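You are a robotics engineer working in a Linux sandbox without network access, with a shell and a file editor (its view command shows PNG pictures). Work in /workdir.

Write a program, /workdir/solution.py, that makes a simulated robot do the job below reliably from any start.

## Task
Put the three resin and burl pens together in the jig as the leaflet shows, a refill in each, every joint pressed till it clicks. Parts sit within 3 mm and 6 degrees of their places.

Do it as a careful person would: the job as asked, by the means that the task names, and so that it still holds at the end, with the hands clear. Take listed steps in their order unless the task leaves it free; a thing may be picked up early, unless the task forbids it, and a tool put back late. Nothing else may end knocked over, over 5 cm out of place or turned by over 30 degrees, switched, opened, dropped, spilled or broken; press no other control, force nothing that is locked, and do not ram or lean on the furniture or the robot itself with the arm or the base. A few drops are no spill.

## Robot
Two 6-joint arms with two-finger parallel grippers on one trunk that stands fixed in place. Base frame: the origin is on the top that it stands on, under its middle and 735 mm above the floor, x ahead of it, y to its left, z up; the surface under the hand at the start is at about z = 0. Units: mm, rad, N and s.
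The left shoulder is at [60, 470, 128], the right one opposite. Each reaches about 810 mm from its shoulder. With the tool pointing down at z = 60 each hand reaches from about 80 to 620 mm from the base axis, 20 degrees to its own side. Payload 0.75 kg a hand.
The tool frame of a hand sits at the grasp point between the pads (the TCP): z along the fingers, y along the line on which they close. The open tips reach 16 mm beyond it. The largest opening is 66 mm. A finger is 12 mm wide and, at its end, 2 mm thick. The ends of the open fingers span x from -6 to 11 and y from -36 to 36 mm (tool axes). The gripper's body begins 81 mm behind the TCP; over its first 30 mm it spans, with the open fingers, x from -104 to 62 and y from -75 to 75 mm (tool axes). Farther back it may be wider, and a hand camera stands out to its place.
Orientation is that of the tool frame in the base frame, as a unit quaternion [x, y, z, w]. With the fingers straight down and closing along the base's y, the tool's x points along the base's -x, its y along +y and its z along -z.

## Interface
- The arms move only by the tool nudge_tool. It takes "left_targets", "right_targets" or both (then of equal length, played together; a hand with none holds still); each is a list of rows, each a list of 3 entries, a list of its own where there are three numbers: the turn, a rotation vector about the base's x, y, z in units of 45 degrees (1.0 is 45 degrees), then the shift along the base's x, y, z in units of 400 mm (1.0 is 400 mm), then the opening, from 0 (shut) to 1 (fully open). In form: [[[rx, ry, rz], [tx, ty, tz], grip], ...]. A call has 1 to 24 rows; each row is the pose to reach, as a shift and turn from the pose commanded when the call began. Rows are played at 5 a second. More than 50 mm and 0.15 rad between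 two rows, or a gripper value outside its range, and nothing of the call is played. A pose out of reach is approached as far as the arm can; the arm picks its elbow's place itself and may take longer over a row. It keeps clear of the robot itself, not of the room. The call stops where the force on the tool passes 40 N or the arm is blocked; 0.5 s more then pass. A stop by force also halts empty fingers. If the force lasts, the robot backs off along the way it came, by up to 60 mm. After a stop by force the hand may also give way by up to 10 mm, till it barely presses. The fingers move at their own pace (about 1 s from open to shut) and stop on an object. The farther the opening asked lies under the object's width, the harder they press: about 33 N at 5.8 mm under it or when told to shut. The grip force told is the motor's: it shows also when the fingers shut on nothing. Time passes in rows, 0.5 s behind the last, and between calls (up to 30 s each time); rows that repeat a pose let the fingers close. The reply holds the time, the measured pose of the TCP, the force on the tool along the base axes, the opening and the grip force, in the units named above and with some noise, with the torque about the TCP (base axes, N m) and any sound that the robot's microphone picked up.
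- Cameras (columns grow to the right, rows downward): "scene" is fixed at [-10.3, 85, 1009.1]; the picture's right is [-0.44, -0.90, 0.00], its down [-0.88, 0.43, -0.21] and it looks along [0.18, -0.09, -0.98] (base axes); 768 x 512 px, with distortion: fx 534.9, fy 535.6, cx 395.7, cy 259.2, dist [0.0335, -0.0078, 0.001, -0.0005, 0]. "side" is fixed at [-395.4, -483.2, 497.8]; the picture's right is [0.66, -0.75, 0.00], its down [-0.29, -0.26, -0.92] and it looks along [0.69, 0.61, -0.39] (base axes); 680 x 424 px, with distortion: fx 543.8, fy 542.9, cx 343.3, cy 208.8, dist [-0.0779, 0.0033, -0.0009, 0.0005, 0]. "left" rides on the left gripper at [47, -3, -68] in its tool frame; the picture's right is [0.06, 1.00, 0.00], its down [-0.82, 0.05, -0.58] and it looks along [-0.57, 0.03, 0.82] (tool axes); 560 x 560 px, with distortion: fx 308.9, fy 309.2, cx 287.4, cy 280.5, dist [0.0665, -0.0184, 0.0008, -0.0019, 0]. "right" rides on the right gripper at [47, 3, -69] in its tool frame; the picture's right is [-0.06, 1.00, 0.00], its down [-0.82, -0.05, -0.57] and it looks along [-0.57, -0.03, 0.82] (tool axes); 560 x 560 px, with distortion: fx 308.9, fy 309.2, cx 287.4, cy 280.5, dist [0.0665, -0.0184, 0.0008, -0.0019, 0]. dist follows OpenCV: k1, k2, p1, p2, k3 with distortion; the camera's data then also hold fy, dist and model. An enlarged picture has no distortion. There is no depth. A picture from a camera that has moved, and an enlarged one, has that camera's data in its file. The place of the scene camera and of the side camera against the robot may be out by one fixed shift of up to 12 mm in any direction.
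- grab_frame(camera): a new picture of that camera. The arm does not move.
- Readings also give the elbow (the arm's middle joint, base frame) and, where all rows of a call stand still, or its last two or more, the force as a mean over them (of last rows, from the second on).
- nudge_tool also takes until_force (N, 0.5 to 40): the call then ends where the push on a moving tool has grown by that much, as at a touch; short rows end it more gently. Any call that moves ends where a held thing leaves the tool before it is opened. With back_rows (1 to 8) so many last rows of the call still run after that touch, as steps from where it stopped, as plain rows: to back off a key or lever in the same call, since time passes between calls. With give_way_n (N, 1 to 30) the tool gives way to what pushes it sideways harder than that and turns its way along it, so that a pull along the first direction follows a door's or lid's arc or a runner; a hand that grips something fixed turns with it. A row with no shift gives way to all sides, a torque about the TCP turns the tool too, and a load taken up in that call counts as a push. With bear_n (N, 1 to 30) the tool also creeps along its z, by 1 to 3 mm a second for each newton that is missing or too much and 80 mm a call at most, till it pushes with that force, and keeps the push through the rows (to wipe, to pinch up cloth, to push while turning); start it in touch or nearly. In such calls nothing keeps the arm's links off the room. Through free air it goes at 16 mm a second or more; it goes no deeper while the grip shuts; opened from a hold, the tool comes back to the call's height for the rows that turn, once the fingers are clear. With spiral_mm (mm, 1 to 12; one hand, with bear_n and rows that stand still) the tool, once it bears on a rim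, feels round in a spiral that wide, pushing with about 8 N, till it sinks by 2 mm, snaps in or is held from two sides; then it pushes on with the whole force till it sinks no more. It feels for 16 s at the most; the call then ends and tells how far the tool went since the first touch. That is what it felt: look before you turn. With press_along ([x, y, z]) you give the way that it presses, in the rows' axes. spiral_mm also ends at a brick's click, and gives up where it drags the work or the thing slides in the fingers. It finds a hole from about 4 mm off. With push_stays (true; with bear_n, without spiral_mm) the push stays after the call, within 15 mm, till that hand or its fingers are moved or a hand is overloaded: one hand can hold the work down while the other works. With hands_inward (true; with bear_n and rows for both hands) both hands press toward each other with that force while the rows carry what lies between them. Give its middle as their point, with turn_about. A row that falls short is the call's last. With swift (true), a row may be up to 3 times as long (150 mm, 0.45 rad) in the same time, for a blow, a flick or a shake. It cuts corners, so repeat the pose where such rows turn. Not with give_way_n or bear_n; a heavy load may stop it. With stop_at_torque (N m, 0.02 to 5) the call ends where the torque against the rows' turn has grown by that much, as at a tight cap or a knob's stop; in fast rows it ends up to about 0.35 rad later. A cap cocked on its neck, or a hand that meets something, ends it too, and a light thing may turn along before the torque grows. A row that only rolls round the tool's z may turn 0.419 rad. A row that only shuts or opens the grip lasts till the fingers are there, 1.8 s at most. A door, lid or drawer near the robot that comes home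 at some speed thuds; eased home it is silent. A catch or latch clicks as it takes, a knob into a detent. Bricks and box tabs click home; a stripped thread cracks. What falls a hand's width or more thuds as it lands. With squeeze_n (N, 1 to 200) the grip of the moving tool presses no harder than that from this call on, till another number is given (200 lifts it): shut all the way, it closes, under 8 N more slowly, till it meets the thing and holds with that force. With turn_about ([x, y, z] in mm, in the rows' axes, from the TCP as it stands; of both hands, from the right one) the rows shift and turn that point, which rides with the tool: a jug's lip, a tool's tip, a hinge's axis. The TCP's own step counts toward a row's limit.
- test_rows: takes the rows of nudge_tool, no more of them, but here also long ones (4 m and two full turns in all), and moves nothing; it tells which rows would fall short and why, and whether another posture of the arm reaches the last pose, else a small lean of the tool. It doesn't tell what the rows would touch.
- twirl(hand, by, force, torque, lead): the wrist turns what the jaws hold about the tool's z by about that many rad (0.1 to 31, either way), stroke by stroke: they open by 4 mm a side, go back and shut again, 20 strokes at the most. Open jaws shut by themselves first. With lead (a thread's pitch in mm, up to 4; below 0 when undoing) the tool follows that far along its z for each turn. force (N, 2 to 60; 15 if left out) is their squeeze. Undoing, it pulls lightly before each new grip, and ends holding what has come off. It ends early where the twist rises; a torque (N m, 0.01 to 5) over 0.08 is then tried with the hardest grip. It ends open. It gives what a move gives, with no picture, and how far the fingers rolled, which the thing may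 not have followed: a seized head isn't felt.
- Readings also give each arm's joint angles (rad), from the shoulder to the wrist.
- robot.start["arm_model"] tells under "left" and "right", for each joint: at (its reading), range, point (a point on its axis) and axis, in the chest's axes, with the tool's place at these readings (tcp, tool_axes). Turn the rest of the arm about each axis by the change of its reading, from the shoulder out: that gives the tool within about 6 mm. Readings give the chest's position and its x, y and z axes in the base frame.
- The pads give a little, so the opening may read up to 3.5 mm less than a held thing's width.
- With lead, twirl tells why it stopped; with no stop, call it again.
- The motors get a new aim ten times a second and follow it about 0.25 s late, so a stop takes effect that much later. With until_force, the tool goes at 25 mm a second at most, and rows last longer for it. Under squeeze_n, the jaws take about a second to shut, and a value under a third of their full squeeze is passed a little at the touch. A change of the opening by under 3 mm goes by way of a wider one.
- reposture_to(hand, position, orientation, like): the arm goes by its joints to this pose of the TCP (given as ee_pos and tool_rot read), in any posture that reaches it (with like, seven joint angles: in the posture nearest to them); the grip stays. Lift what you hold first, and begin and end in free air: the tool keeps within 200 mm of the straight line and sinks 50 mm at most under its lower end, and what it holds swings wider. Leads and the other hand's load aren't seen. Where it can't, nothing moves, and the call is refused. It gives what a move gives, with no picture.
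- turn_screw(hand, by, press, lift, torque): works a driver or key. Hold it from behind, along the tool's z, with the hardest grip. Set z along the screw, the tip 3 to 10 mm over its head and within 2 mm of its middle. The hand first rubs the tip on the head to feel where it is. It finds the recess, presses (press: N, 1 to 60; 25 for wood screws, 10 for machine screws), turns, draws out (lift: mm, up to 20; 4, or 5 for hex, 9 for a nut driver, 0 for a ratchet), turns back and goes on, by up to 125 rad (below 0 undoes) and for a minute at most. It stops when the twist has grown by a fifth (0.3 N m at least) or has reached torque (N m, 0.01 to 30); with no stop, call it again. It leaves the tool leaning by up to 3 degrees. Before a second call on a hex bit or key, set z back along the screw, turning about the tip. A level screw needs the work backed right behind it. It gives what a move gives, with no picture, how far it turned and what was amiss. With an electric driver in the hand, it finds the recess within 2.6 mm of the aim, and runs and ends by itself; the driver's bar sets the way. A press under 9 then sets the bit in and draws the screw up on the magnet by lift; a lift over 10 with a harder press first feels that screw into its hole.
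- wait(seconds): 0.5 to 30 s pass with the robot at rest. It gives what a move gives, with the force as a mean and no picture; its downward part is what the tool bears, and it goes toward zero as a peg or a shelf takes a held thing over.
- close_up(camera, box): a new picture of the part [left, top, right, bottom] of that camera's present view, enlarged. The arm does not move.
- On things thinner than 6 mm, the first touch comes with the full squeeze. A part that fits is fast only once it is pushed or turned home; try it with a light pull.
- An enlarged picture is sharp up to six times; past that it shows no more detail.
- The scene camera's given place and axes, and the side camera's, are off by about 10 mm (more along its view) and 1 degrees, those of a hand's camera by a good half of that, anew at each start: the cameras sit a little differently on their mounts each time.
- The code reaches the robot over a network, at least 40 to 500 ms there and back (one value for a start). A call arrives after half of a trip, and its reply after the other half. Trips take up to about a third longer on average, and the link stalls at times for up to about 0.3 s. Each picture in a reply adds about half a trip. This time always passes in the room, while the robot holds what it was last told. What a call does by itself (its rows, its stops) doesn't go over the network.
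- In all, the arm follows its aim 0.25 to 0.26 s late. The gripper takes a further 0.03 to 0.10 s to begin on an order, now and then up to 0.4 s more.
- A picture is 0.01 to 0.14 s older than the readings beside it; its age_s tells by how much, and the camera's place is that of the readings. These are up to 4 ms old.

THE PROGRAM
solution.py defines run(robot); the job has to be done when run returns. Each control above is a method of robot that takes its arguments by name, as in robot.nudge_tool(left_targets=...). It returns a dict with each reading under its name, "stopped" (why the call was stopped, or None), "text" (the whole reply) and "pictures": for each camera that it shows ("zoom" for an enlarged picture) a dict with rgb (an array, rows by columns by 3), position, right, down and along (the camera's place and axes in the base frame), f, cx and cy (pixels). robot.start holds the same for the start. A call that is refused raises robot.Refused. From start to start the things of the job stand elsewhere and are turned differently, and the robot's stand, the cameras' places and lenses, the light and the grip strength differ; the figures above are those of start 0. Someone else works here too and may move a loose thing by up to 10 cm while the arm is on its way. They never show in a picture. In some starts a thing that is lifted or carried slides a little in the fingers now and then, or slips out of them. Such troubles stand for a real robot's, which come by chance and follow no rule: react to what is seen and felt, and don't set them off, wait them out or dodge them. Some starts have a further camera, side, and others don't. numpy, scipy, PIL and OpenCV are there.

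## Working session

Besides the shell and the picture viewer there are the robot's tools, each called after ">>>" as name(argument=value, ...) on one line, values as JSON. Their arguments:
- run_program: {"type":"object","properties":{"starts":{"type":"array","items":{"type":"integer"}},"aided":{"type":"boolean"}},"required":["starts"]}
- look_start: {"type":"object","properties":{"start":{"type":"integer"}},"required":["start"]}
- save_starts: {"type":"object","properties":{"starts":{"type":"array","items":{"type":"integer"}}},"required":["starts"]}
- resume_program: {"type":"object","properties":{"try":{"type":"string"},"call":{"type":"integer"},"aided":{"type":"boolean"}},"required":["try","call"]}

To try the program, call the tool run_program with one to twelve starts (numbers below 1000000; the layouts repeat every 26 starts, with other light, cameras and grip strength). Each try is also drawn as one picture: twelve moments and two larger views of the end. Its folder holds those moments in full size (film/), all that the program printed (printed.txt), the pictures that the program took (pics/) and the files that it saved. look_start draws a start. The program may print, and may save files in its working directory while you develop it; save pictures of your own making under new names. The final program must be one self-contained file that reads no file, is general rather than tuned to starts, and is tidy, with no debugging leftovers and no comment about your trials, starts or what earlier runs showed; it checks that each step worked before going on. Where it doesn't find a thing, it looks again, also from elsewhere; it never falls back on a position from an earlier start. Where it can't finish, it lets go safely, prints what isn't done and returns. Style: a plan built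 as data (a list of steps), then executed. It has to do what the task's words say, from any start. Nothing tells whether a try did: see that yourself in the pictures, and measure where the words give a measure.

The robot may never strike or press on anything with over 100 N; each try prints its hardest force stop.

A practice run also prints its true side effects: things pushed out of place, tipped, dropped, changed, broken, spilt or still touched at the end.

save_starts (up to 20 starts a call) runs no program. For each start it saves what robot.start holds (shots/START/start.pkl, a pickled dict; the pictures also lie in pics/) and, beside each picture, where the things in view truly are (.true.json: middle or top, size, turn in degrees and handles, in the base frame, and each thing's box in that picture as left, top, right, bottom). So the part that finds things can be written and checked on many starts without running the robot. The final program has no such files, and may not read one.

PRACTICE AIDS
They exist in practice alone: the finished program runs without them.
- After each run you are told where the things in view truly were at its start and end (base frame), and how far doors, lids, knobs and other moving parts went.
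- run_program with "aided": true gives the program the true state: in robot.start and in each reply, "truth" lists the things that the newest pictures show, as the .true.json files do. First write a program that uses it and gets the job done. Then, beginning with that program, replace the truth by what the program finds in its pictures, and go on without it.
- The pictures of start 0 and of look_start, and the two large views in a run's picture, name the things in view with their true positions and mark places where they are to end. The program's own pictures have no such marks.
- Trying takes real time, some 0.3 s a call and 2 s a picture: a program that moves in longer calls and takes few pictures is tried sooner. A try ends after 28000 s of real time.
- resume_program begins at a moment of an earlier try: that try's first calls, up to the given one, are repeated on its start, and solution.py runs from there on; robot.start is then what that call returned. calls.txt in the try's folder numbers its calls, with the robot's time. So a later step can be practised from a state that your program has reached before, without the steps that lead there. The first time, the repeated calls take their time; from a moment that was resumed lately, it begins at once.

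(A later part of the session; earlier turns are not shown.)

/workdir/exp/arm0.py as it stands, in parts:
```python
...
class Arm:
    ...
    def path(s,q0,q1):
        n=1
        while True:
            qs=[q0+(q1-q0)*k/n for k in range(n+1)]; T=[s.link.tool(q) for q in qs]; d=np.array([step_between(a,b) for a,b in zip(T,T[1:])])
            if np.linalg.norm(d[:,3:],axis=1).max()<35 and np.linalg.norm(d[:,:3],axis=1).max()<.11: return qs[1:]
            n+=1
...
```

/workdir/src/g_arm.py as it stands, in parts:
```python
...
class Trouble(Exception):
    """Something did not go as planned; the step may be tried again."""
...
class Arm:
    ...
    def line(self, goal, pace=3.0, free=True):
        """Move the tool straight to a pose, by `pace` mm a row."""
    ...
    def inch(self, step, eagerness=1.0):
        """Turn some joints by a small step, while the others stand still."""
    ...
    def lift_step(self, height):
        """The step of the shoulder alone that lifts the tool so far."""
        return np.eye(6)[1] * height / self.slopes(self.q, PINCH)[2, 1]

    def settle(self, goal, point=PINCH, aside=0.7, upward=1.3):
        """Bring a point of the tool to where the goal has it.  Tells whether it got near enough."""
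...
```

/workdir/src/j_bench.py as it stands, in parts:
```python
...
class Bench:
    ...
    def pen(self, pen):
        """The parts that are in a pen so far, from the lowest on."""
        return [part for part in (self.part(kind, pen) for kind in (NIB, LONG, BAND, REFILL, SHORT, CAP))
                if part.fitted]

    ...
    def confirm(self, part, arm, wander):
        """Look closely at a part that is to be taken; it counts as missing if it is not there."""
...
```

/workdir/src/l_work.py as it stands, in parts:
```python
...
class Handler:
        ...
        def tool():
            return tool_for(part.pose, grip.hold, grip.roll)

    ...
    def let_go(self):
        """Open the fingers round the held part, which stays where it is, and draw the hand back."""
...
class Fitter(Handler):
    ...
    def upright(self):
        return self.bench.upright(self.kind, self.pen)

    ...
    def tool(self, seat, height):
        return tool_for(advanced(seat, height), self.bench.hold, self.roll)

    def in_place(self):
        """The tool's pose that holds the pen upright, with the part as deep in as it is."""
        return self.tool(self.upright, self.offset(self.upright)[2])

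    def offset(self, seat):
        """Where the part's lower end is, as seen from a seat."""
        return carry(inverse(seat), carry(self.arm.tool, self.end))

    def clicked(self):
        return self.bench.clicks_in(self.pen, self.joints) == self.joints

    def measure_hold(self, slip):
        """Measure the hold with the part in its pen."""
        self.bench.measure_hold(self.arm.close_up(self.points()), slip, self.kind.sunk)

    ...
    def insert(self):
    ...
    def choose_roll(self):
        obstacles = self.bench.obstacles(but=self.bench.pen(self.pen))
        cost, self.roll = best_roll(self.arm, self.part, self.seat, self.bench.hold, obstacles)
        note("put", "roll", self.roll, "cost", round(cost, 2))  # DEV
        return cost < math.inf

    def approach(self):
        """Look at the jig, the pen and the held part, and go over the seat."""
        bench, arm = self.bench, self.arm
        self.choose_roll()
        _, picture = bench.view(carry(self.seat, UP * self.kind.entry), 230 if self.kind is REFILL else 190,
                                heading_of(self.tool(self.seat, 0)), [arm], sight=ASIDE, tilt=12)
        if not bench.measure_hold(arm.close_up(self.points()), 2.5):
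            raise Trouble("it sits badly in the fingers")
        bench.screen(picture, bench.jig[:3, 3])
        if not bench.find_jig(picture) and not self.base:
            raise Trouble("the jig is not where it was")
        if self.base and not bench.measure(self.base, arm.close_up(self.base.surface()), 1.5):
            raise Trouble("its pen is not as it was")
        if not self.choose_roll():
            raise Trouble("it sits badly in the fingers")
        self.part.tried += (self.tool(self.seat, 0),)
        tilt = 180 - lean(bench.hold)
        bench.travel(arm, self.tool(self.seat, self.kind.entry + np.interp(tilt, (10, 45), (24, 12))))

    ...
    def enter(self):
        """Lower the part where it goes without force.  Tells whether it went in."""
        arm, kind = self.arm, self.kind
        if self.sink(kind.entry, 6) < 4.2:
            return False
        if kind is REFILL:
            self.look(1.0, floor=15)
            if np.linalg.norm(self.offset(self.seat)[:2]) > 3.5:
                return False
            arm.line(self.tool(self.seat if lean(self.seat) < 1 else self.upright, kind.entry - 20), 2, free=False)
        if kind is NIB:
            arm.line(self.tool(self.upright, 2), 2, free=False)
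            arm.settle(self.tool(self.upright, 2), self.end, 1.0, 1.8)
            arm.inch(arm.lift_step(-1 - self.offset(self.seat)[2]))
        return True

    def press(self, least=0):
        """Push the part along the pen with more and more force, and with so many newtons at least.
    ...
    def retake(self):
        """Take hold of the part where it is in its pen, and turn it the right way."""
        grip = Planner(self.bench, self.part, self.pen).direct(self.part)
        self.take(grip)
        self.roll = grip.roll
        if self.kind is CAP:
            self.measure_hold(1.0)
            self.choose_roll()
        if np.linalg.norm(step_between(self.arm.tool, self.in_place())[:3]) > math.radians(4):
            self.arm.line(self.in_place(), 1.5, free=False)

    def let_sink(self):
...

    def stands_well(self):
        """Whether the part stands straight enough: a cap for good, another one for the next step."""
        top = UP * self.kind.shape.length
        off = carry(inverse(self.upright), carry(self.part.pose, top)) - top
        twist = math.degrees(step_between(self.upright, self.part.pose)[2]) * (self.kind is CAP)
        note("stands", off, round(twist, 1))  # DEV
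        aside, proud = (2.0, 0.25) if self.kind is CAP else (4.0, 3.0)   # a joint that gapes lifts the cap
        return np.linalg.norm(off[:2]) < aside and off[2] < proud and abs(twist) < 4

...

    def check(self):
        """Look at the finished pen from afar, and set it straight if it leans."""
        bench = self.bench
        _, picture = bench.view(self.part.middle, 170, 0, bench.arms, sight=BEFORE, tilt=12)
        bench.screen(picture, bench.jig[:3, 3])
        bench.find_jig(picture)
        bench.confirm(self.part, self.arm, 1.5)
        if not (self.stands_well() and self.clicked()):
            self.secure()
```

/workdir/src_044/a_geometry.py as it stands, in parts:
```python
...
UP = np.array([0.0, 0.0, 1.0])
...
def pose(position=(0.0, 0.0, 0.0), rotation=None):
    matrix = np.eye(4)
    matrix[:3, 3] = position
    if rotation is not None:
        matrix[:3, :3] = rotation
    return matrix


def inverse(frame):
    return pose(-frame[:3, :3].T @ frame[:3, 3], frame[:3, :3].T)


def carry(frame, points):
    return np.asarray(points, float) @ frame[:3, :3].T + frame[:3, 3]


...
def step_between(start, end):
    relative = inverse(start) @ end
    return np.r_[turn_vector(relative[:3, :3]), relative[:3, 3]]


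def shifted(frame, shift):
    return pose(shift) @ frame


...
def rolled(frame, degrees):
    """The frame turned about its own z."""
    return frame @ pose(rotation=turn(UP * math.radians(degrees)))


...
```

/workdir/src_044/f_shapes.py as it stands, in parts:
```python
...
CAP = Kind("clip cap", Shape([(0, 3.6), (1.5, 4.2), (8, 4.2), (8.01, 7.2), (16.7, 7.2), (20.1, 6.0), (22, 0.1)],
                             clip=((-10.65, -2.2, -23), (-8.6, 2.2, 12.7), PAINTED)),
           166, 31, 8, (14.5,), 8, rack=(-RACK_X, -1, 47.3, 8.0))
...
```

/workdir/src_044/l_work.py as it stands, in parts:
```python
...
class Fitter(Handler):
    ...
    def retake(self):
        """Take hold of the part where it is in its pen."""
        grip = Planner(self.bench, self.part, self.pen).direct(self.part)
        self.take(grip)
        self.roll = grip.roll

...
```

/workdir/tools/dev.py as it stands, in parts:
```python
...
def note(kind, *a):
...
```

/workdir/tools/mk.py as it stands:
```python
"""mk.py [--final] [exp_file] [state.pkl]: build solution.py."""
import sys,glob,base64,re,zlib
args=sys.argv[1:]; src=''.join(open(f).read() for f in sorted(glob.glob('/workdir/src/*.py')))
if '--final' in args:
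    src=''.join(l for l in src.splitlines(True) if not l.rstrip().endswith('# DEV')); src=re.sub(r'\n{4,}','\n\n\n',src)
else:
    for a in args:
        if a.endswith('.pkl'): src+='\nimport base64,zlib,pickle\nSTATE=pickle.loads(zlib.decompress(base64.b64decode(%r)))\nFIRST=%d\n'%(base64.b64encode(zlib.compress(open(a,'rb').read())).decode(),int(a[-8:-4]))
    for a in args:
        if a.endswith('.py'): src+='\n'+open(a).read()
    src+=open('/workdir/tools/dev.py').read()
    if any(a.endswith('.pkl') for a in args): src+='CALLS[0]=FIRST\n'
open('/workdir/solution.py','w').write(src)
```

```bash
cd /workdir && grep -v "settle\|  look" runs/046_start16/out.txt | cut -c1-160 | head -70; python3 tools/stats.py 046
```

```text
== checkpoint 773 gold clip cap fit cpu 0
   put roll 0 cost 0.68
   fit 776 held gold clip cap 60/71 [-17.7  -2.6 278. ] axis [11.1  4.7] change [-0.3  0.3 -0.1] [-0.6 -0.3 -0.6]
   fit 776 jig 16/20 [-0.   0.1 -0. ] axis [0. 0.] -0.0
   fit 777 teal short barrel 111/129 [-19.2  62.1 131.6] axis [ 0.1 -0.2] moved [-0.1  0.  -0. ]
   put roll 0 cost 0.62
   fit 779 held gold clip cap 72/100 [-19.1  63.2 213.5] axis [-0.  -0.5] change [0.1 0.  0.3] [ 0.   0.  -0.1]
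   fit 779 teal short barrel 100/119 [-18.8  62.1 131.5] axis [ 0.2 -0.2] moved [ 0.4 -0.  -0.1]
   aim 4.0 17.1 
   fit 786 held gold clip cap 74/101 [-19.9  61.9 199.9] axis [0.3 0.3] change [-0.1 -0.   0.1] [ 0. -0. -0.]
   fit 786 teal short barrel 99/129 [-19.   62.1 131.4] axis [ 0.2 -0.1] moved [-0.2  0.1 -0. ]
   aim 0.5 3.5 
   dip [-0.6 -0.4 -7.1]
   fit 788 held gold clip cap 73/100 [-19.5  61.9 189.4] axis [0.4 1.6] change [-0.1 -0.   0.1] [-0. -0.  0.]
   fit 788 teal short barrel 100/129 [-19.   62.1 131.4] axis [ 0.3 -0.1] moved [ 0.  -0.1 -0. ]
   aim 1.7 16.0 askew
   fit 790 held gold clip cap 76/101 [-19.7  62.3 177. ] axis [0.1 0.1] change [ 0.1  0.  -0. ] [-0.  0.  0.]
   fit 790 teal short barrel 80/114 [-19.1  61.9 131.4] axis [ 0.3 -0.1] moved [-0.1 -0.1  0. ]
   aim 1.0 3.6 
   fit 799 held gold clip cap 81/100 [-18.4  61.8 178. ] axis [-0.1  0.3] change [-0.1 -0.1  0.2] [-0.   0.1 -0. ]
   fit 799 teal short barrel 80/116 [-19.   62.  131.5] axis [ 0.4 -0.1] moved [0.2 0.1 0. ]
   aim 0.4 4.5 
   dip [ 0.1 -0.4 -4.3]
   bear 3 [1.2 0.8 0.4] [-0.3  0.4] [ 0.3 -7.2  0.5  5.1  3.5  5.9] 12.7
   ! call 802 ['heard: snap'] None
   bear 6 [ 1.5 -0.  -1.1] [-0.3  0.2] [ 0.5 -4.9  0.5  6.5  0.1 -2. ] 12.7
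   bear 8 [ 1.1 -0.3 -1.2] [-0.3  0.1] [ 0.4  0.7 -5.2  5.6  4.3 -0.3] 12.7
   ! call 804 ['heard: pop'] None
   bear 6 [ 0.8 -1.2 -1.2] [-0.2  0.3] [ 0.2  1.1 -4.1  4.6 -0.8  1. ] 12.7
   ! call 805 ['heard: snap'] None
   bear 3 [ 0.5 -1.  -0.9] [-0.1  0.2] [ 0.3  1.  -2.9  2.6 -1.1  0.9] 12.7
   bear 0 [-0.2 -1.1 -0.8] [0.1 0.2] [ 0.3  1.1 -2.1 -1.4 -2.9  0.5] 12.7
   fit 807 held gold clip cap 48/60 [-19.4  61.1 165.4] axis [-0.3  0.3] change [-0.1 -0.4  0.1] [-0.  -0.1  0.4]
   fit 820 gold clip cap 75/90 [-18.3  61.  165.8] axis [ 0.3 -0.5] moved [ 0.9 -1.3 -0.2]
   stands [ 0.9 -1.3 -0.2] -1.7
== checkpoint 820 silver clip cap fit cpu 3
   take silver clip cap right (np.float64(16.509886038872143), 24, 26) roll 0 cost 2.22
   fit 825 silver clip cap 93/128 [ -72.9 -263.4   47.5] axis [-0.  -0.3] moved [0.1 0.5 0.2]
   fit 827 silver clip cap 77/93 [ -73.1 -263.8   47.3] axis [-0.2 -0.1] moved [-0.3 -0.3 -0.2]
   width 12.7 hold error [ 0.5 -0.1 -0. ]
== checkpoint 831 silver clip cap held cpu 4
   put roll 0 cost 0.35
   fit 834 held silver clip cap 54/65 [ -1.8 -54.1 278.1] axis [10.5  4.8] change [0.1 0.1 0.5] [-0.2  0.1 -0.6]
   fit 834 jig 90/99 [ 0.   0.1 -0.1] axis [-0.  0.] 0.0
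   fit 835 red short barrel 120/129 [-19.    0.1 131.5] axis [ 0.1 -0.1] moved [0.3 0.4 0.2]
   put roll 0 cost 0.36
   fit 837 held silver clip cap 67/96 [-20.4   1.8 214.4] axis [ 0.2 -0. ] change [-0.1  0.1 -0.2] [ 0.  -0.  -0.1]
   fit 837 red short barrel 117/129 [-18.6  -0.  131.2] axis [ 0.1 -0.2] moved [ 0.3 -0.1 -0.2]
   aim 4.9 18.2 
   fit 839 held silver clip cap 71/97 [-20.5  -0.7 201.7] axis [0.3 0.3] change [-0.   0.1  0.1] [-0. -0.  0.]
   fit 839 red short barrel 101/129 [-18.9   0.1 131.2] axis [ 0.1 -0.1] moved [-0.3  0.2 -0. ]
   aim 0.1 5.5 
   dip [-0.2 -0.5 -4.1]
   dip [-0.1  0.7 -8.7]
   fit 842 held silver clip cap 69/96 [-18.6   0.8 187.7] axis [0.3 1.8] change [-0.1 -0.1  0.3] [-0. -0.  0.]
   fit 842 red short barrel 102/129 [-18.8   0.1 131.4] axis [ 0.2 -0.1] moved [0.2 0.  0.2]
   aim 2.4 14.3 askew
   fit 844 held silver clip cap 73/96 [-18.5   0.5 178.9] axis [-0.2  0.3] change [-0. -0.  0.] [ 0.  0. -0.]
   fit 844 red short barrel 89/115 [-18.9   0.3 131.4] axis [ 0.2 -0.1] moved [-0.2  0.2 -0. ]
   aim 0.9 5.5 
   fit 847 held silver clip cap 75/96 [-18.8  -0.4 177. ] axis [-0.3  0.3] change [ 0.1  0.  -0. ] [ 0.1 -0.1 -0. ]
   fit 847 red short barrel 89/111 [-18.9   0.3 131.3] axis [ 0.2 -0.2] moved [ 0.  0. -0.]
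   aim 0.3 3.7 
   dip [ 0.  -0.9 -1.1]
   bear 3 [-0.1 -1.2  0.7] [-0.   1.1] [ 0.6 -8.9 -1.6 -1.7 -3.4  4.5] 12.7
   bear 6 [ 1.1 -0.4  0.1] [-0.4  0.5] [-1.4 -4.6  2.2  9.  -3.6  1.5] 12.7
   ! call 851 ['heard: snap'] None
   bear 9 [ 0.5 -1.1 -0.9] [-0.3  0.4] [-1.2 -0.8 -4.7  6.9 -0.1 -1.9] 12.7
   ! call 852 ['heard: pop'] None
   bear 11 [ 0.3 -2.  -1.2] [-0.2  0.5] [-1.1  0.6 -4.2  6.6 -4.8 -3.8] 12.7
## 046_start16 All three pens are done.
   773 gold clip cap takes 0 aims 5 F 8 pop
   820 silver clip cap takes 1 aims 5 F 11 pop
   860 black clip cap takes 4 aims 8 F 14 slid@874[0,1,12][-1,0,1] pop pop slid@991[0,0,4][0,0,1]
   1006 black clip cap? takes 1 aims 0 F 11 pop
```

```bash
cd /workdir && awk '/== checkpoint 860/{p=1} p' runs/046_start16/out.txt | grep -v "  look" | awk '/settle/{n++; last=$0; next} {if(n) printf "   (%d settles, last %s)\n", n, last; n=0; print}' | cut -c1-140 | sed -n '3,200p' | grep -v "purple short"
```

```text
   fit 865 black clip cap 116/125 [ -72.9 -159.8   47.3] axis [ 0. -0.] moved [ 0.1  0.2 -0. ]
   fit 867 black clip cap 103/112 [ -73.  -159.9   47.3] axis [0.1 0. ] moved [-0.1 -0.1  0.1]
   (1 settles, last    settle 869 [-0.2  0.7 -0.3])
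   width 13.0 hold error [-0.2  0.7 -0.3]
== checkpoint 871 black clip cap held cpu 7
   put roll 0 cost 0.65
   fit 874 held black clip cap 40/52 [ -19.6 -118.4  277.5] axis [-11.2   0.1] change [-0.   0.6 12. ] [-0.9  0.1  0.7]
   fit 874 jig 45/47 [-0.1 -0.  -0. ] axis [0. 0.] 0.0
   put roll 0 cost 0.75
   fit 877 held black clip cap 56/66 [-17.7 -62.6 223.3] axis [-1.   0.3] change [-0.2 -1.   0.4] [ 0.6 -0.1 -0.3]
   aim 5.6 26.5 
   (1 settles, last    settle 878 [-0.2 -0.8 -1.6])
   fit 879 held black clip cap 56/65 [-20.3 -60.6 202.5] axis [-0.1 -0. ] change [ 0.1 -0.   0.2] [ 0.1  0.  -0.1]
   aim 1.4 5.7 
   (1 settles, last    settle 879 [-0.1 -1.2 -1.7])
   fit 880 held black clip cap 57/66 [-20.3 -60.7 202.5] axis [-0.1 -0.1] change [0.  0.  0.1] [ 0.   0.  -0.1]
   aim 1.4 5.7 
   dip [-1.1  1.4 -7.8]
   fit 882 held black clip cap 55/67 [-20.  -59.7 189.4] axis [0.5 1.2] change [ 0.  -0.   0.1] [ 0.  0. -0.]
   aim 3.4 15.6 askew
   (2 settles, last    settle 884 [0.1 0.9 0.3])
   fit 885 held black clip cap 57/66 [-19.1 -62.4 177.7] axis [-0.2  0.4] change [ 0.   0.  -0.1] [ 0.  0. -0.]
   aim 1.0 4.0 
   (2 settles, last    settle 886 [-0.3  0.1 -0.3])
   fit 887 held black clip cap 54/66 [-18.6 -61.7 178.2] axis [-0.3  0.3] change [-0.1  0.  -0.2] [ 0. -0. -0.]
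   aim 0.3 4.5 
   dip [ 0.5  0.8 -0.5]
   bear 3 [0.9 1.8 6.7] [-0.3  0.1] [-0.2 -3.6  4.1 -0.1  2.4  0.1] 12.7
   bear 6 [0.1 0.4 6.7] [-0.2  0.5] [-0.5 -2.8  4.4 -0.2 -4.8  0.1] 12.7
   bear 9 [0.7 1.2 6.6] [-0.3  0.3] [-0.2 -3.2  4.7 -0.1 -0.6  0.1] 12.7
   bear 0 [0.9 1.8 6.9] [-0.4 -0.1] [-0.4  0.5  0.5 -0.1  6.4  0.1] 12.7
   fit 894 held black clip cap 59/65 [-19.2 -61.8 179.3] axis [-0.7 -0.7] change [ 0.1 -0.1  0.2] [-0.  0.  0.]
   aim 1.9 5.7 
   (5 settles, last    settle 898 [-0.5 -0.4  0.9])
   fit 899 held black clip cap 57/66 [-19.8 -62.8 176.8] axis [-0.6 -0.4] change [-0.1  0.  -0.2] [ 0. -0. -0.]
   aim 0.6 3.3 
   dip [ 0.5  0.7 -2.3]
   bear 3 [-0.1  0.   0.2] [-0.3  0.3] [  0.3 -14.5   6.2   0.2  -3.9   0.1] 12.7
   bear 6 [-1.3  1.1  0.2] [-0.  -0.1] [-3.2  0.5 -2.3 -0.4  3.9 -5.8] 12.7
   bear 9 [-1.5  0.  -0.1] [0.2 0.1] [-1.7  0.3 -3.3 -2.2  0.2 -3.8] 12.7
   ! call 904 ['heard: snap'] None
   bear 12 [-0.9 -0.3 -0.9] [0.2 0.1] [-0.6 -0.1 -4.1 -1.8  1.1 -2.8] 12.7
   bear 14 [-0.7 -0.3 -1.1] [0.2 0.1] [ 0.1 -0.6 -1.3 -2.3 -1.6 -2.8] 12.7
   bear 12 [-0.7 -0.3 -1.1] [0.2 0.1] [ 0.1 -0.6 -0.6 -2.3 -2.2 -2.8] 12.7
   bear 3 [-0.2 -0.4 -1.2] [-0.   0.2] [-1.  -1.3  0.   2.1 -2.4  3.2] 12.7
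   bear 0 [ 0.1  0.5 -0.9] [-0.1 -0. ] [-1.2 -0.8  0.9  2.   1.3  3.2] 12.7
   fit 909 held black clip cap 42/48 [-19.2 -61.4 165.3] axis [-0.4 -0.1] change [ 0.1 -0.3  0.1] [0.1 0.  0.2]
   (1 settles, last    settle 909 [ 0.3 -0.6 -0. ])
   fit 912 black clip cap 74/91 [-24.3 -64.8 165.5] axis [-2.2 -1.2] moved [-6.2 -3.3 -0.5]
   stands [-6.2 -3.3 -0.5] -1.2
   take black clip cap right (np.float64(14.7), 0, 13) roll 0 cost 0.85
   fit 917 black clip cap 95/105 [-24.3 -64.8 165.3] axis [-2.4 -1.3] moved [-0.1  0.  -0.2]
   fit 919 black clip cap 87/96 [-24.3 -64.5 165.5] axis [-2.4 -1.4] moved [0.  0.3 0.2]
   (1 settles, last    settle 921 [-0.2  0.6  0.7])
   width 12.7 hold error [-0.1  0.6  0.7]
   fit 923 held black clip cap 40/45 [-24.2 -63.9 165.4] axis [-2.7 -1.5] change [-0.2 -0.1  0.2] [-0.4 -0.  -0.2]
   put roll 0 cost 1.5
   bear 3 [-2.3 -1.4 -0.9] [-0.1  0. ] [ -3.9  10.4 -19.    1.7   9.4   3.2] 12.7
   bear 6 [-2.  -1.2 -1. ] [0.  0.1] [ -2.8   7.  -12.6   0.2   4.3   1.2] 12.7
   bear 8 [-1.7 -0.6 -1. ] [ 0. -0.] [-2.4  5.4 -9.6 -0.5  4.   0.2] 12.7
   bear 6 [-1.3 -0.  -1. ] [0.1 0.1] [-2.2  0.2 -0.9 -0.4 -1.7  0.2] 12.7
   bear 3 [-1.  -0.2 -0.9] [0.1 0.2] [-1.6 -0.3  0.3 -0.1 -3.1  1.2] 12.7
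   bear 0 [-0.4  1.  -0.5] [-0.1 -0.2] [-1.6 -0.   0.6 -0.1  2.9  1.2] 12.7
   fit 930 held black clip cap 41/46 [-19.4 -60.8 165.4] axis [-0.7 -0.3] change [ 0.1 -0.6 -0.3] [0.1 0.  0.1]
   (1 settles, last    settle 930 [ 0.5 -1.2 -0. ])
   ! call 931 ['heard: pop'] None
   (5 settles, last    settle 935 [-0.1  0.   0.2])
   bear 3 [-1.8 -0.9 -1. ] [-0.2 -0. ] [ -4.    8.9 -15.3   3.    8.7  -2. ] 12.7
   bear 6 [-1.2  0.2 -0.9] [-0.3 -0.3] [ -3.9   9.1 -14.9   3.   13.5  -2. ] 12.7
   ! call 938 ['heard: snap'] None
   bear 9 [-2.1 -1.2 -1.2] [0.1 0.3] [-3.4  4.1 -8.2  1.2 -0.7 -2. ] 12.7
   bear 11 [-1.2  0.5 -1. ] [-0.1 -0.1] [-3.2  2.2 -4.   1.3  3.6 -2. ] 12.7
   bear 9 [-1.4 -0.4 -1.1] [-0.   0.1] [-2.9  2.3 -4.5  1.4  0.4 -2. ] 12.7
   bear 3 [-1.2 -0.7 -0.9] [-0.   0.4] [-3.1 -0.2  0.5  3.3 -5.6  1. ] 12.7
   bear 0 [-0.9 -0.1 -0.9] [-0.1  0.2] [-3.3 -0.8  0.5  3.3 -2.7  1. ] 12.7
   (2 settles, last    settle 943 [-0.  -0.5 -0.3])
   fit 946 black clip cap 72/87 [-24.6 -63.9 165.5] axis [-2.4 -0.9] moved [-6.5 -2.2 -0.5]
   stands [-6.5 -2.2 -0.5] -0.8
   take black clip cap right (np.float64(16.509886038872143), 24, 0) roll 0 cost 1.83
   fit 951 black clip cap 90/126 [-24.1 -63.2 165.6] axis [-2.2 -0.8] moved [0.6 0.7 0.1]
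   fit 953 black clip cap 72/80 [-24.4 -63.4 165.6] axis [-2.5 -1.1] moved [-0.4 -0.2  0. ]
   (2 settles, last    settle 956 [ 0.5 -0.6  1.2])
   width 13.0 hold error [ 0.6 -0.5  1.2]
   fit 958 held black clip cap 44/48 [-24.1 -61.4 165.6] axis [-3.2 -0.9] change [-0.5 -0.7  0.4] [-0.  -0.  -0.2]
   put roll 0 cost 1.67
   bear 3 [-1.3 -1.  -0.7] [-0.5  0.2] [-6.3  3.6 -9.4  9.5  1.4 -7.3] 13.0
   bear 6 [-0.9 -0.9 -0.8] [-0.2  0.3] [-3.3  2.  -4.4  4.2 -1.5  0.3] 13.0
   bear 8 [-0.9 -1.4 -0.9] [-0.1  0.5] [-3.1  0.3 -1.9  4.4 -6.5  0.3] 13.0
   bear 6 [-0.9 -0.9 -0.8] [-0.   0.4] [-2.5 -0.8  1.   2.5 -7.1  1.5] 13.0
   bear 3 [-0.1  0.7 -0.8] [-0.1  0.1] [-1.8 -1.5  1.1  2.4  0.9  3.4] 13.0
   bear 0 [-0.1  0.2 -0.7] [-0.1  0.1] [-1.4 -1.9  2.8  2.4 -2.9  0.5] 13.0
   fit 965 held black clip cap 44/47 [-19.1 -61.6 165.5] axis [-0.8 -0. ] change [ 0.2 -0.7 -0.3] [0.1 0.  0.2]
   (1 settles, last    settle 965 [ 0.3 -0.4  0. ])
   fit 968 black clip cap 73/83 [-24.9 -61.4 165.7] axis [-2.5  0.1] moved [-6.8  0.6 -0.4]
   stands [-6.8  0.7 -0.4] -0.2
   take black clip cap right (np.float64(16.509886038872143), 24, 26) roll 0 cost 1.86
   fit 973 black clip cap 101/130 [-24.8 -62.  165.4] axis [-2.7 -0.1] moved [ 0.1 -0.7 -0.3]
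   fit 975 black clip cap 78/93 [-24.9 -62.  165.5] axis [-2.8 -0.1] moved [-0.2  0.1  0.1]
   (1 settles, last    settle 977 [ 0.3  0.8 -1.1])
   width 12.7 hold error [ 0.2  0.8 -1.1]
   fit 979 held black clip cap 52/58 [-24.4 -62.7 165.6] axis [-2.9 -0.1] change [ 0.1 -0.2  3. ] [0.1 0.3 0. ]
   put roll 0 cost 1.37
   bear 3 [-1.1 -1.2 -0.7] [-0.2  0.2] [-2.9  4.7 -9.   4.   3.   1.4] 12.7
   bear 6 [-1.1 -0.9 -0.9] [-0.1  0.1] [-2.2  3.7 -5.6  1.3  0.7  2. ] 12.7
   bear 8 [-1.4 -0.8 -1.1] [0.  0.1] [-2.   3.6 -5.2 -0.7  0.4  2.2] 12.7
   bear 6 [-0.7 -0.8 -1.6] [-0.   0.2] [-1.7  1.2 -3.   1.4 -1.5  2.4] 12.7
   bear 3 [-0.3 -0.6 -1.6] [-0.1  0.3] [-1.8 -1.3  2.2  3.1 -6.3 -1. ] 12.7
   ! call 985 ['heard: pop'] None
   bear 0 [ 0.1  1.9 -1. ] [-0.1 -0.3] [-1.3 -2.   3.8  1.2  3.5 -2. ] 12.7
   ! call 986 ['heard: snap'] None
   bear 9 [ 0.1 -0.3 -1.7] [-0.1  0.2] [-1.2 -1.7  0.3  3.5 -2.2 -1.6] 12.7
   bear 11 [ 0.  -1.2 -2. ] [0.  0.5] [-0.1 -1.9  3.   0.9 -8.6  3.2] 12.7
   bear 9 [ 0.1 -0.4 -2. ] [0.  0.2] [-0.1 -1.6  3.   0.7 -5.2 -0.5] 12.7
   bear 3 [ 0.1  0.8 -2. ] [-0.1 -0.1] [-0.6 -1.4  2.2  0.7  0.6 -0.5] 12.7
   bear 0 [ 0.5  1.1 -1.7] [-0.2 -0.1] [-0.7 -1.2  1.9  2.7  2.6 -0.5] 12.7
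   fit 991 held black clip cap 50/59 [-18.3 -60.9 165.4] axis [-0.5 -0. ] change [-0.2 -0.3  4.3] [ 0.2 -0.1  1. ]
   (3 settles, last    settle 993 [-0.4 -0.4  0.1])
   fit 996 black clip cap 78/85 [-23.7 -61.2 165.5] axis [-2.   0.2] moved [-5.4  0.9 -0.5]
   stands [-5.4  0.9 -0.5] 5.2
== checkpoint 996 gold clip cap check cpu 13
   fit 1002 jig 128/135 [ 0.2  0.2 -0. ] axis [ 0. -0.] 0.0
   fit 1003 gold clip cap 108/113 [-18.9  62.  165.6] axis [-0.1 -0.2] moved [-0.9  1.  -0.2]
   stands [-0.1 -0.3 -0.4] 1.0
== checkpoint 1003 silver clip cap check cpu 14
   fit 1005 jig 95/146 [ 0.3  0.1 -0.3] axis [-0. -0.] 0.0
   fit 1006 silver clip cap 89/96 [-18.9   0.1 165.8] axis [-0.1 -0.2] moved [-0.   0.9 -0.1]
   stands [-0.3  0.  -0.2] 1.4
== checkpoint 1006 black clip cap check cpu 14
   fit 1011 jig 124/133 [ 0.   0.1 -0.1] axis [ 0. -0.] -0.0
   fit 1012 black clip cap 93/102 [-23.6 -61.3 165.3] axis [-2.   0.1] moved [ 0.  -0.3 -0.1]
   stands [-5.4  0.6 -0.7] 3.9
   take black clip cap right (np.float64(14.7), 0, 26) roll 0 cost 1.84
   fit 1016 black clip cap 94/113 [-23.5 -61.3 165.2] axis [-2.   0.1] moved [ 0.1 -0.  -0.1]
   fit 1018 black clip cap 88/99 [-23.3 -61.3 165.3] axis [-2.   0.1] moved [0.2 0.1 0. ]
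   (1 settles, last    settle 1020 [-0.3 -0.5  1.1])
   width 13.0 hold error [-0.3 -0.4  1.1]
   fit 1022 held black clip cap 44/58 [-23.3 -61.4 165.4] axis [-2.3  0.2] change [-0.  -0.3 -0.2] [ 0.1  0.1 -0.2]
   put roll 0 cost 2.31
   ! call 1024 ['heard: pop'] None
   bear 3 [-0.3 -0.9 -0.9] [ 0.1 -0. ] [ 1.2  3.5 -6.8 -1.8  2.7 -1.4] 13.0
   bear 6 [-0.6 -1.7 -1. ] [0.2 0.3] [ 1.3  1.9 -3.4 -1.8 -4.4 -0.5] 13.0
   ! call 1026 ['heard: snap'] None
   bear 9 [-0.1 -1.  -1.2] [0.2 0.2] [ 1.4 -0.1 -0.1 -1.7 -4.1 -0.5] 13.0
   bear 11 [ 0.5  0.5 -1.4] [ 0.  -0.2] [ 1.3 -0.5  0.3 -1.8  2.4 -0.5] 13.0
   bear 9 [ 0.2 -0.4 -1.5] [0.1 0.1] [ 1.6 -0.6  0.6 -1.7 -1.9 -0.5] 13.0
   bear 3 [ 0.4 -0.  -1.4] [ 0.1 -0.1] [ 1.5 -0.3  1.2 -1.7 -0.6 -1.5] 13.0
   bear 0 [ 0.2  0.5 -1. ] [ 0.  -0.2] [ 0.7 -0.3  2.1 -1.6  0.5 -1.5] 13.0
   fit 1031 held black clip cap 49/61 [-18.6 -61.3 165.2] axis [ 0. -0.] change [-0.2  0.   0.4] [ 0.  -0.   0.1]
   (1 settles, last    settle 1031 [-0.3 -0.6  0. ])
   fit 1034 black clip cap 79/95 [-20.1 -62.9 165.5] axis [-0.4 -0.5] moved [-1.2 -1.2 -0.5]
   stands [-1.2 -1.2 -0.5] 0.6
All three pens are done.
```

```bash
cd /workdir && python3 - <<'E'
import sys; sys.path.insert(0,'tools'); from ed import *
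cut('src/l_work.py','    def stands_well(self):','    def check(self):','''    def gapes(self):
        """Whether the part stands too high.  The cap does so as soon as any joint is open."""
        return carry(inverse(self.upright), self.part.pose[:3, 3])[2] > (0.25 if self.kind is CAP else 3)

    def stands_well(self):
        """Whether the part stands straight enough: a cap for good, another one for the next step."""
        top = UP * self.kind.shape.length
        off = carry(inverse(self.upright), carry(self.part.pose, top)) - top
        twist = math.degrees(step_between(self.upright, self.part.pose)[2]) * (self.kind is CAP)
        note("stands", off, round(twist, 1))  # DEV
        return np.linalg.norm(off[:2]) < (2 if self.kind is CAP else 4) and abs(twist) < 4 and not self.gapes()

    def straighten(self):
        """Stand the pen upright.  It is lifted a little for that, as its tip would stick and bend it."""
        arm = self.arm
        self.measure_hold(1.0)
        goal = self.tool(self.upright, 1.5)
        arm.inch(arm.lift_step(1.5 - self.offset(self.upright)[2]))
        if np.linalg.norm(step_between(arm.tool, goal)[:3]) > math.radians(1.2):
            arm.line(self.tool(self.upright, 2.5), 1.5, free=False)
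        arm.settle(goal, self.end, aside=0.7 if self.kind is CAP else 1.2, upward=1.2)
        arm.inch(arm.lift_step(-0.3 - self.offset(self.upright)[2]))

    def secure(self):
        """Let go with the joint fast and the pen upright; take hold again as long as either is amiss."""
        bench, part = self.bench, self.part
        for attempt in range(4):
            gaping = not bench.held and self.gapes()
            if not bench.held:
                self.retake()
            for tries in range(3):
                self.straighten()
                if tries == 2 or not self.kind.tight or (self.clicked() and not gaping):
                    break
                gaping = not self.press(least=6)
            self.let_go()
            part.pose = rolled(self.upright, self.roll if self.kind is CAP else 0)
            bench.confirm(part, self.arm, 1.5)
            if self.clicked() and (self.stands_well() or attempt == 3):
                return
        raise Trouble("it has not clicked")

''')
sub('src/l_work.py',
'''    def in_place(self):
        """The tool's pose that holds the pen upright, with the part as deep in as it is."""
        return self.tool(self.upright, self.offset(self.upright)[2])

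''','',
'''        if np.linalg.norm(step_between(self.arm.tool, self.in_place())[:3]) > math.radians(4):
            self.arm.line(self.in_place(), 1.5, free=False)
''','',
'''            self.measure_hold(1.0)
            self.choose_roll()
''','''            self.choose_roll()
''',
'''        """Take hold of the part where it is in its pen, and turn it the right way."""''','''        """Take hold of the part where it is in its pen."""''',
'''            arm.line(self.tool(self.upright, 2), 2, free=False)
            arm.settle(self.tool(self.upright, 2), self.end, 1.0, 1.8)
            arm.inch(arm.lift_step(-1 - self.offset(self.seat)[2]))
''','''            arm.line(self.tool(self.upright, 2), 2, free=False)
''')
E
python3 tools/mk.py runs/046_start16/state_0871.pkl; cat runs/046_start16/calls.txt | head -3
```

```text
1 8.5 s reposture_to
2 13.4 s nudge_tool
3 14.4 s reposture_to
```

```bash
cd /workdir && python3 - <<'E'
import sys; sys.path.insert(0,'tools'); from ed import *
cut('src/l_work.py','    def straighten(self):','    def secure(self):','''    def straighten(self):
        """Stand the pen upright.  It is lifted a little for that, as its tip would stick and bend it."""
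        def inch_to(height):
            arm.inch(arm.lift_step(height - self.offset(self.upright)[2]))

        arm = self.arm
        self.measure_hold(1.0)
        resting = -0.3 if self.clicked() else max(-0.3, self.offset(self.upright)[2])
        goal = self.tool(self.upright, resting + 1.8)
        inch_to(resting + 1.8)
        if np.linalg.norm(step_between(arm.tool, goal)[:3]) > math.radians(1.2):
            arm.line(shifted(goal, UP), 1.5, free=False)
        arm.settle(goal, self.end, aside=0.7 if self.kind is CAP else 1.2, upward=1.2)
        inch_to(resting)
        note("straight", self.offset(self.upright), np.degrees((arm.tool @ self.bench.hold)[:2, 2]))  # DEV

''')
E
python3 tools/mk.py runs/046_start16/state_0871.pkl
```

```text
(no output)
```

>>> resume_program(try="046_start16", call=871)

```text
start 16: the program ran to its end; ended at 1721 s after 49 calls; force stops 0; side effects: none; picture: runs/047_start16/film.png
truly, at the start (base frame, mm): gold nib middle [217.0, 185.0, 41.0], turned -90.0 degrees; ink refill middle [362.0, -136.0, 71.0], turned -90.0 degrees; silver nib middle [217.0, 237.0, 41.0], turned -90.0 degrees; ink refill middle [364.0, -188.0, 71.0], turned -90.0 degrees; black nib middle [217.0, 289.0, 41.0], turned -90.0 degrees; ink refill middle [364.0, -239.0, 71.0], turned -90.0 degrees; long teal barrel middle [402.0, 165.0, 47.0], turned 113.0 degrees; gold band middle [363.0, 289.0, 38.0], turned -90.0 degrees; short teal barrel middle [200.0, 49.0, 39.0], turned -1.0 degrees; gold clip cap middle [215.0, -187.0, 46.0], turned -90.0 degrees; long red barrel middle [150.0, 18.0, 7.0], turned -101.0 degrees; silver band middle [363.0, 185.0, 38.0], turned -90.0 degrees; short red barrel middle [149.0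, -272.0, 21.0], turned 94.0 degrees; silver clip cap middle [215.0, -239.0, 46.0], turned -90.0 degrees; long purple barrel middle [185.0, 272.0, 47.0], turned -154.0 degrees; black band middle [363.0, 237.0, 38.0], turned -90.0 degrees
truly, at the end (base frame, mm): gold nib middle [271.0, 87.0, 49.0], turned -85.0 degrees; silver nib middle [271.0, 25.0, 49.0], turned -100.0 degrees; black nib middle [271.0, -37.0, 49.0], turned -169.0 degrees; long teal barrel middle [271.0, 87.0, 91.0], turned 102.0 degrees; gold band middle [271.0, 87.0, 129.0], turned -123.0 degrees; short teal barrel middle [271.0, 87.0, 152.0], turned 96.0 degrees; gold clip cap middle [269.0, 87.0, 164.0], turned -89.0 degrees; long red barrel middle [271.0, 25.0, 91.0], turned 170.0 degrees; silver band middle [271.0, 25.0, 129.0], turned -103.0 degrees; short red barrel middle [271.0, 25.0, 152.0], turned 95.0 degrees; silver clip cap middle [269.0, 25.0, 164.0], turned -89.0 degrees; long purple barrel middle [271.0, -37.0, 91.0], turned -155.0 degrees; black band middle [270.0, -37.0, 129.0], turned -109.0 degrees; short purple barrel middle [270.0, -37.0, 152.0], turned 68.0 degrees; black clip cap middle [268.0, -38.0, 164.0], turned -89.0 degrees; blue work t-shirt middle [329.0, 551.0, 50.0], its own corners (two of the hem, then the upper outer ends) [[286.0, 453.0, 6.0], [305.0, 485.0, 5.0], [369.0, 455.0, 34.0], [354.0, 455.0, 8.0]], the middle of its top edge [351.0, 610.0, 83.0], 12% lying open
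All three pens are done.
```

```bash
cd /workdir && cat > tools/cond.sh <<'E'
#!/bin/bash
# cond.sh RUNDIR [from-checkpoint] : condensed output
awk -v c="$2" 'BEGIN{p=(c=="")} $0 ~ "== checkpoint "c" "{p=1} p' /workdir/runs/$1/out.txt | grep -v "  look" | awk '/settle/{n++; next} {if(n) printf "   (%d settles)\n", n; n=0; print}' | cut -c1-${W:-135}
E
chmod +x tools/cond.sh; tools/cond.sh 047_start16 | grep -v "purple short" | tail -50
```

```text
== checkpoint 871 black clip cap fit cpu 1
   put roll 0 cost 0.65
   fit 874 held black clip cap 46/51 [ -17.8 -118.5  277.5] axis [-11.9   0.1] change [0.  0.2 0.2] [-0.4  0.1  0.3]
   fit 874 jig 41/43 [-0.1 -0.  -0. ] axis [0. 0.] 0.0
   put roll 0 cost 0.65
   fit 877 held black clip cap 58/65 [-18.4 -62.1 222.7] axis [-0.5  0.1] change [-0.1 -0.6 11.8] [ 0.3 -0.  -0.3]
   aim 4.9 25.8 
   (1 settles)
   fit 879 held black clip cap 56/65 [-20.3 -60.9 202.3] axis [-0.1 -0.1] change [ 0.  -0.   0.1] [ 0.  0. -0.]
   aim 1.2 5.4 
   dip [-1.5  0.2 -5.3]
   dip [-0.5  2.4 -9.3]
   fit 882 held black clip cap 57/66 [-19.1 -58.9 187.7] axis [0.6 1.3] change [ 0.1 -0.   0.2] [-0.  0.  0.]
   aim 3.9 13.8 askew
   (3 settles)
   fit 886 held black clip cap 58/65 [-19.2 -61.2 179.3] axis [0.  0.3] change [-0.1  0.  -0.2] [-0. -0. -0.]
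   aim 0.7 5.5 
   dip [-0.5 -0.1 -2.6]
   bear 3 [0.6 2.5 0.6] [0.2 0.7] [  0.1 -14.1   7.2   0.1  -0.9   0. ] 12.7
   ! call 889 ['heard: snap'] None
   bear 6 [ 0.3  1.4 -0.8] [-0.1  0.1] [-1.7 -5.9  4.5  2.4  0.9 -2.3] 12.7
   bear 8 [ 0.1  1.1 -1.2] [-0.2 -0.1] [-1.9 -1.1 -0.3  2.3  4.4 -4.3] 12.7
   bear 6 [-0.6 -0.1 -0.8] [-0.1  0.1] [-2.1 -0.   0.9  2.2 -2.2 -4.3] 12.7
   bear 3 [-0.1  0.9 -0.9] [-0.2 -0.2] [-2.   1.  -2.5  2.3  5.7 -4.3] 12.7
   bear 0 [-0.4  0.2 -0.8] [-0.2 -0. ] [-2.   1.2 -2.1  2.3  2.3 -4.3] 12.7
   fit 894 held black clip cap 41/48 [-19.6 -61.6 165.4] axis [-0.3 -0.1] change [ 0.  -0.2  0.2] [0.  0.  0.1]
   (4 settles)
   straight [0.1 0.4 0.4] [-0.5 -0.3]
   fit 902 black clip cap 81/99 [-19.5 -62.1 165.7] axis [-0.3 -0.2] moved [-0.6 -0.2 -0.3]
   stands [-0.6 -0.2 -0.3] -0.5
== checkpoint 902 gold clip cap check cpu 3
   fit 908 jig 128/134 [ 0.2  0.2 -0. ] axis [ 0. -0.] 0.0
   fit 909 gold clip cap 107/113 [-18.9  61.9 165.6] axis [-0.  -0.3] moved [-0.9  0.9 -0.2]
   stands [-0.  -0.4 -0.4] 1.0
== checkpoint 909 silver clip cap check cpu 3
   fit 911 jig 85/147 [ 0.3 -0.  -0.3] axis [-0.  0.] -0.0
   fit 912 silver clip cap 88/95 [-18.7  -0.  165.8] axis [-0.1 -0.3] moved [ 0.2  0.8 -0.1]
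   stands [-0.1 -0.2 -0.2] 1.4
== checkpoint 912 black clip cap check cpu 3
   fit 917 jig 124/133 [ 0.   0.1 -0.1] axis [ 0. -0.] 0.0
   fit 918 black clip cap 91/114 [-19.7 -62.2 165.5] axis [-0.5 -0.4] moved [-0.3 -0.3 -0.3]
   stands [-0.9 -0.4 -0.5] 1.0
All three pens are done.
```

```bash
cd /workdir && python3 tools/mk.py runs/046_start16/state_1006.pkl
```

```text
(no output)
```

>>> resume_program(try="046_start16", call=1006)

```text
start 16: the program ran to its end; ended at 2045 s after 105 calls; force stops 0; side effects: none; picture: runs/048_start16/film.png
truly, at the start (base frame, mm): gold nib middle [217.0, 185.0, 41.0], turned -90.0 degrees; ink refill middle [362.0, -136.0, 71.0], turned -90.0 degrees; silver nib middle [217.0, 237.0, 41.0], turned -90.0 degrees; ink refill middle [364.0, -188.0, 71.0], turned -90.0 degrees; black nib middle [217.0, 289.0, 41.0], turned -90.0 degrees; ink refill middle [364.0, -239.0, 71.0], turned -90.0 degrees; long teal barrel middle [402.0, 165.0, 47.0], turned 113.0 degrees; gold band middle [363.0, 289.0, 38.0], turned -90.0 degrees; short teal barrel middle [200.0, 49.0, 39.0], turned -1.0 degrees; gold clip cap middle [215.0, -187.0, 46.0], turned -90.0 degrees; long red barrel middle [150.0, 18.0, 7.0], turned -101.0 degrees; silver band middle [363.0, 185.0, 38.0], turned -90.0 degrees; short red barrel middle [149.0, -272.0, 21.0], turned 94.0 degrees; silver clip cap middle [215.0, -239.0, 46.0], turned -90.0 degrees; long purple barrel middle [185.0, 272.0, 47.0], turned -154.0 degrees; black band middle [363.0, 237.0, 38.0], turned -90.0 degrees
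truly, at the end (base frame, mm): gold nib middle [271.0, 87.0, 49.0], turned -85.0 degrees; silver nib middle [271.0, 25.0, 49.0], turned -100.0 degrees; black nib middle [271.0, -37.0, 49.0], turned -159.0 degrees; long teal barrel middle [271.0, 87.0, 91.0], turned 102.0 degrees; gold band middle [271.0, 87.0, 129.0], turned -123.0 degrees; short teal barrel middle [271.0, 87.0, 152.0], turned 96.0 degrees; gold clip cap middle [269.0, 87.0, 164.0], turned -89.0 degrees; long red barrel middle [271.0, 25.0, 91.0], turned 170.0 degrees; silver band middle [271.0, 25.0, 129.0], turned -103.0 degrees; short red barrel middle [271.0, 25.0, 152.0], turned 95.0 degrees; silver clip cap middle [269.0, 25.0, 164.0], turned -89.0 degrees; long purple barrel middle [271.0, -38.0, 91.0], turned -145.0 degrees; black band middle [271.0, -38.0, 129.0], turned -98.0 degrees; short purple barrel middle [271.0, -38.0, 152.0], turned 80.0 degrees; black clip cap middle [269.0, -38.0, 164.0], turned -91.0 degrees; blue work t-shirt middle [329.0, 551.0, 50.0], its own corners (two of the hem, then the upper outer ends) [[286.0, 453.0, 6.0], [305.0, 485.0, 5.0], [369.0, 455.0, 34.0], [354.0, 455.0, 8.0]], the middle of its top edge [351.0, 610.0, 83.0], 12% lying open
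All three pens are done.
```

```bash
cd /workdir && tools/cond.sh 048_start16 | tail -22
```

```text
   bear 6 [ 0.5  0.9 -0.7] [-0.3 -0.2] [ 0.2  1.8 -5.6 -4.8  2.3 -1.5] 12.7
   bear 8 [ 0.5  1.1 -0.7] [-0.3 -0.1] [ 0.8  2.3 -1.4 -5.9 -3.2  2.8] 12.7
   bear 6 [ 0.2  1.3 -0.8] [-0.1 -0.1] [ 0.9  2.4 -1.2 -4.  -5.   2.9] 12.7
   bear 3 [-0.7 -1.1 -1. ] [-0.   0.3] [ 1.2  1.2 -0.4  0.1  4.7 -0.4] 12.7
   bear 0 [-0.5 -1.1 -0.9] [-0.2  0.2] [ 0.9  1.7 -0.5  0.3  5.6 -6.7] 12.7
   fit 1082 held black clip cap 51/61 [-19.4 -62.8 165.4] axis [-0.4 -0.2] change [ 0.4 -0.2 -0.5] [0.1 0.2 0.1]
   (2 settles)
   straight [-0.4 -0.8 -0.4] [-0.2  0.1]
   fit 1088 black clip cap 75/89 [-18.4 -62.8 165.5] axis [ 0.2 -0.4] moved [ 0.6 -1.1 -0.5]
   stands [ 0.6 -1.1 -0.5] -4.6
   take black clip cap left (np.float64(17.31519000046562), 48, 0) roll 0 cost 2.84
   fit 1093 black clip cap 87/100 [-18.2 -62.8 165.4] axis [ 0.2 -0.5] moved [ 0.2 -0.  -0.1]
   fit 1095 black clip cap 67/78 [-17.7 -62.7 165.8] axis [ 0.4 -0.4] moved [0.6 0.1 0.4]
   (3 settles)
   width 13.0 hold error [ 0.4 -0.8  0.1]
   put roll 0 cost 1.69
   fit 1101 held black clip cap 44/50 [-18.1 -61.5 166.1] axis [ 0.7 -0.1] change [-0.3  0.1  0.1] [-0.1  0.1  0.1]
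   (2 settles)
   straight [-0.1 -0.4  2.2] [0.1 0.1]
   fit 1108 black clip cap 70/78 [-18.4 -62.8 166.1] axis [ 0.2 -0.3] moved [ 0.7 -1.   0.1]
   stands [ 0.7 -1.   0.1] -0.1
All three pens are done.
```

```bash
cd /workdir && tools/cond.sh 048_start16 | head -52
```

```text
== checkpoint 1006 gold clip cap check cpu 1
   fit 1008 jig 126/135 [0.2 0.1 0. ] axis [0. 0.] -0.0
   fit 1009 gold clip cap 108/113 [-18.8  61.8 165.5] axis [-0.  -0.2] moved [ 0.1 -0.1 -0.2]
   stands [ 0.  -0.4 -0.5] 1.1
== checkpoint 1009 silver clip cap check cpu 1
   fit 1011 jig 92/148 [ 0.2 -0.  -0.3] axis [-0. -0.] 0.0
   fit 1012 silver clip cap 91/95 [-19.    0.  165.8] axis [-0.1 -0.2] moved [ 0.1 -0.  -0.1]
   stands [-0.2 -0.  -0.2] 1.5
== checkpoint 1012 black clip cap check cpu 1
   fit 1017 jig 122/134 [ 0.   0.1 -0. ] axis [ 0.1 -0. ] 0.0
   fit 1018 black clip cap 61/77 [ -4.7 -75.2 164.7] axis [ 5.1 -6.5] moved [ 21.6 -16.7  -1. ]
   stands [ 16.2 -15.8  -1.5] -9.7
   take black clip cap right (np.float64(14.7), 0, 13) roll 0 cost 1.86
   fit 1022 black clip cap 80/97 [ -4.7 -75.1 164.6] axis [ 5.2 -6.8] moved [ 0.   0.  -0.1]
   fit 1024 black clip cap 71/96 [ -4.8 -75.5 164.4] axis [ 5.3 -7. ] moved [-0.  -0.5 -0.3]
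   (3 settles)
   width 12.7 hold error [0.1 0.7 0.5]
   put roll 0 cost 1.44
   fit 1030 held black clip cap 39/43 [ -5.2 -75.4 163.7] axis [ 7.1 -6.8] change [-0.6  2.  -0.1] [-1.  -0.2 -0.6]
   (2 settles)
   straight [-0.1  0.6  0.8] [ 0.2 -0. ]
   fit 1038 black clip cap 90/97 [-17.7 -60.4 165.8] axis [0.7 0.3] moved [ 1.6  1.6 -0.2]
   stands [ 1.6  1.6 -0.2] -0.4
   take black clip cap right (np.float64(15.714522364269342), 12, -26) roll 0 cost 1.97
   fit 1043 black clip cap 101/127 [-17.2 -60.  165.9] axis [0.8 0.3] moved [0.5 0.3 0. ]
   fit 1045 black clip cap 85/101 [-17.1 -60.1 165.8] axis [0.8 0.2] moved [ 0.1 -0.1 -0.1]
   (1 settles)
   width 13.0 hold error [-0.4  0.7  0.5]
   put roll 0 cost 1.8
   fit 1049 held black clip cap 43/59 [-17.7 -61.4 166.3] axis [ 0.6 -0.2] change [ 0.6 -0.3 -2.8] [ 0.3  0.2 -0.2]
   (1 settles)
   straight [ 0.3 -0.9  0.7] [0.2 0.2]
   fit 1055 black clip cap 89/104 [-18.7 -63.7 165.7] axis [ 0.2 -0.6] moved [ 0.3 -2.  -0.3]
   stands [ 0.3 -2.  -0.3] -0.8
   take black clip cap left (np.float64(17.051329814649897), 36, -26) roll 0 cost 2.49
   fit 1063 black clip cap 98/111 [-18.6 -63.8 165.6] axis [ 0.3 -0.5] moved [ 0.2 -0.2 -0.1]
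   fit 1065 black clip cap 79/89 [-18.2 -63.8 165.7] axis [ 0.4 -0.5] moved [0.4 0.  0. ]
   (2 settles)
   width 12.7 hold error [ 0.3 -0.5 -0.6]
   put roll 0 cost 1.36
   fit 1070 held black clip cap 50/61 [-18.2 -63.6 166.1] axis [ 0.1 -0.1] change [-0.3 -0.3  3.4] [-0.2  0.1 -0.1]
   (1 settles)
   ! call 1073 ['heard: pop'] None
   (2 settles)
   straight [-0.2 -0.8  1.2] [-0.1 -0.1]
   bear 3 [ 0.1 -0.   0.9] [-0.1 -0.1] [ 0.1 -0.1  2.4 -0.1 -2.  -3.9] 12.7
   ! call 1077 ['heard: snap'] None
   bear 6 [ 0.5  0.9 -0.7] [-0.3 -0.2] [ 0.2  1.8 -5.6 -4.8  2.3 -1.5] 12.7
   bear 8 [ 0.5  1.1 -0.7] [-0.3 -0.1] [ 0.8  2.3 -1.4 -5.9 -3.2  2.8] 12.7
   bear 6 [ 0.2  1.3 -0.8] [-0.1 -0.1] [ 0.9  2.4 -1.2 -4.  -5.   2.9] 12.7
   bear 3 [-0.7 -1.1 -1. ] [-0.   0.3] [ 1.2  1.2 -0.4  0.1  4.7 -0.4] 12.7
   bear 0 [-0.5 -1.1 -0.9] [-0.2  0.2] [ 0.9  1.7 -0.5  0.3  5.6 -6.7] 12.7
```

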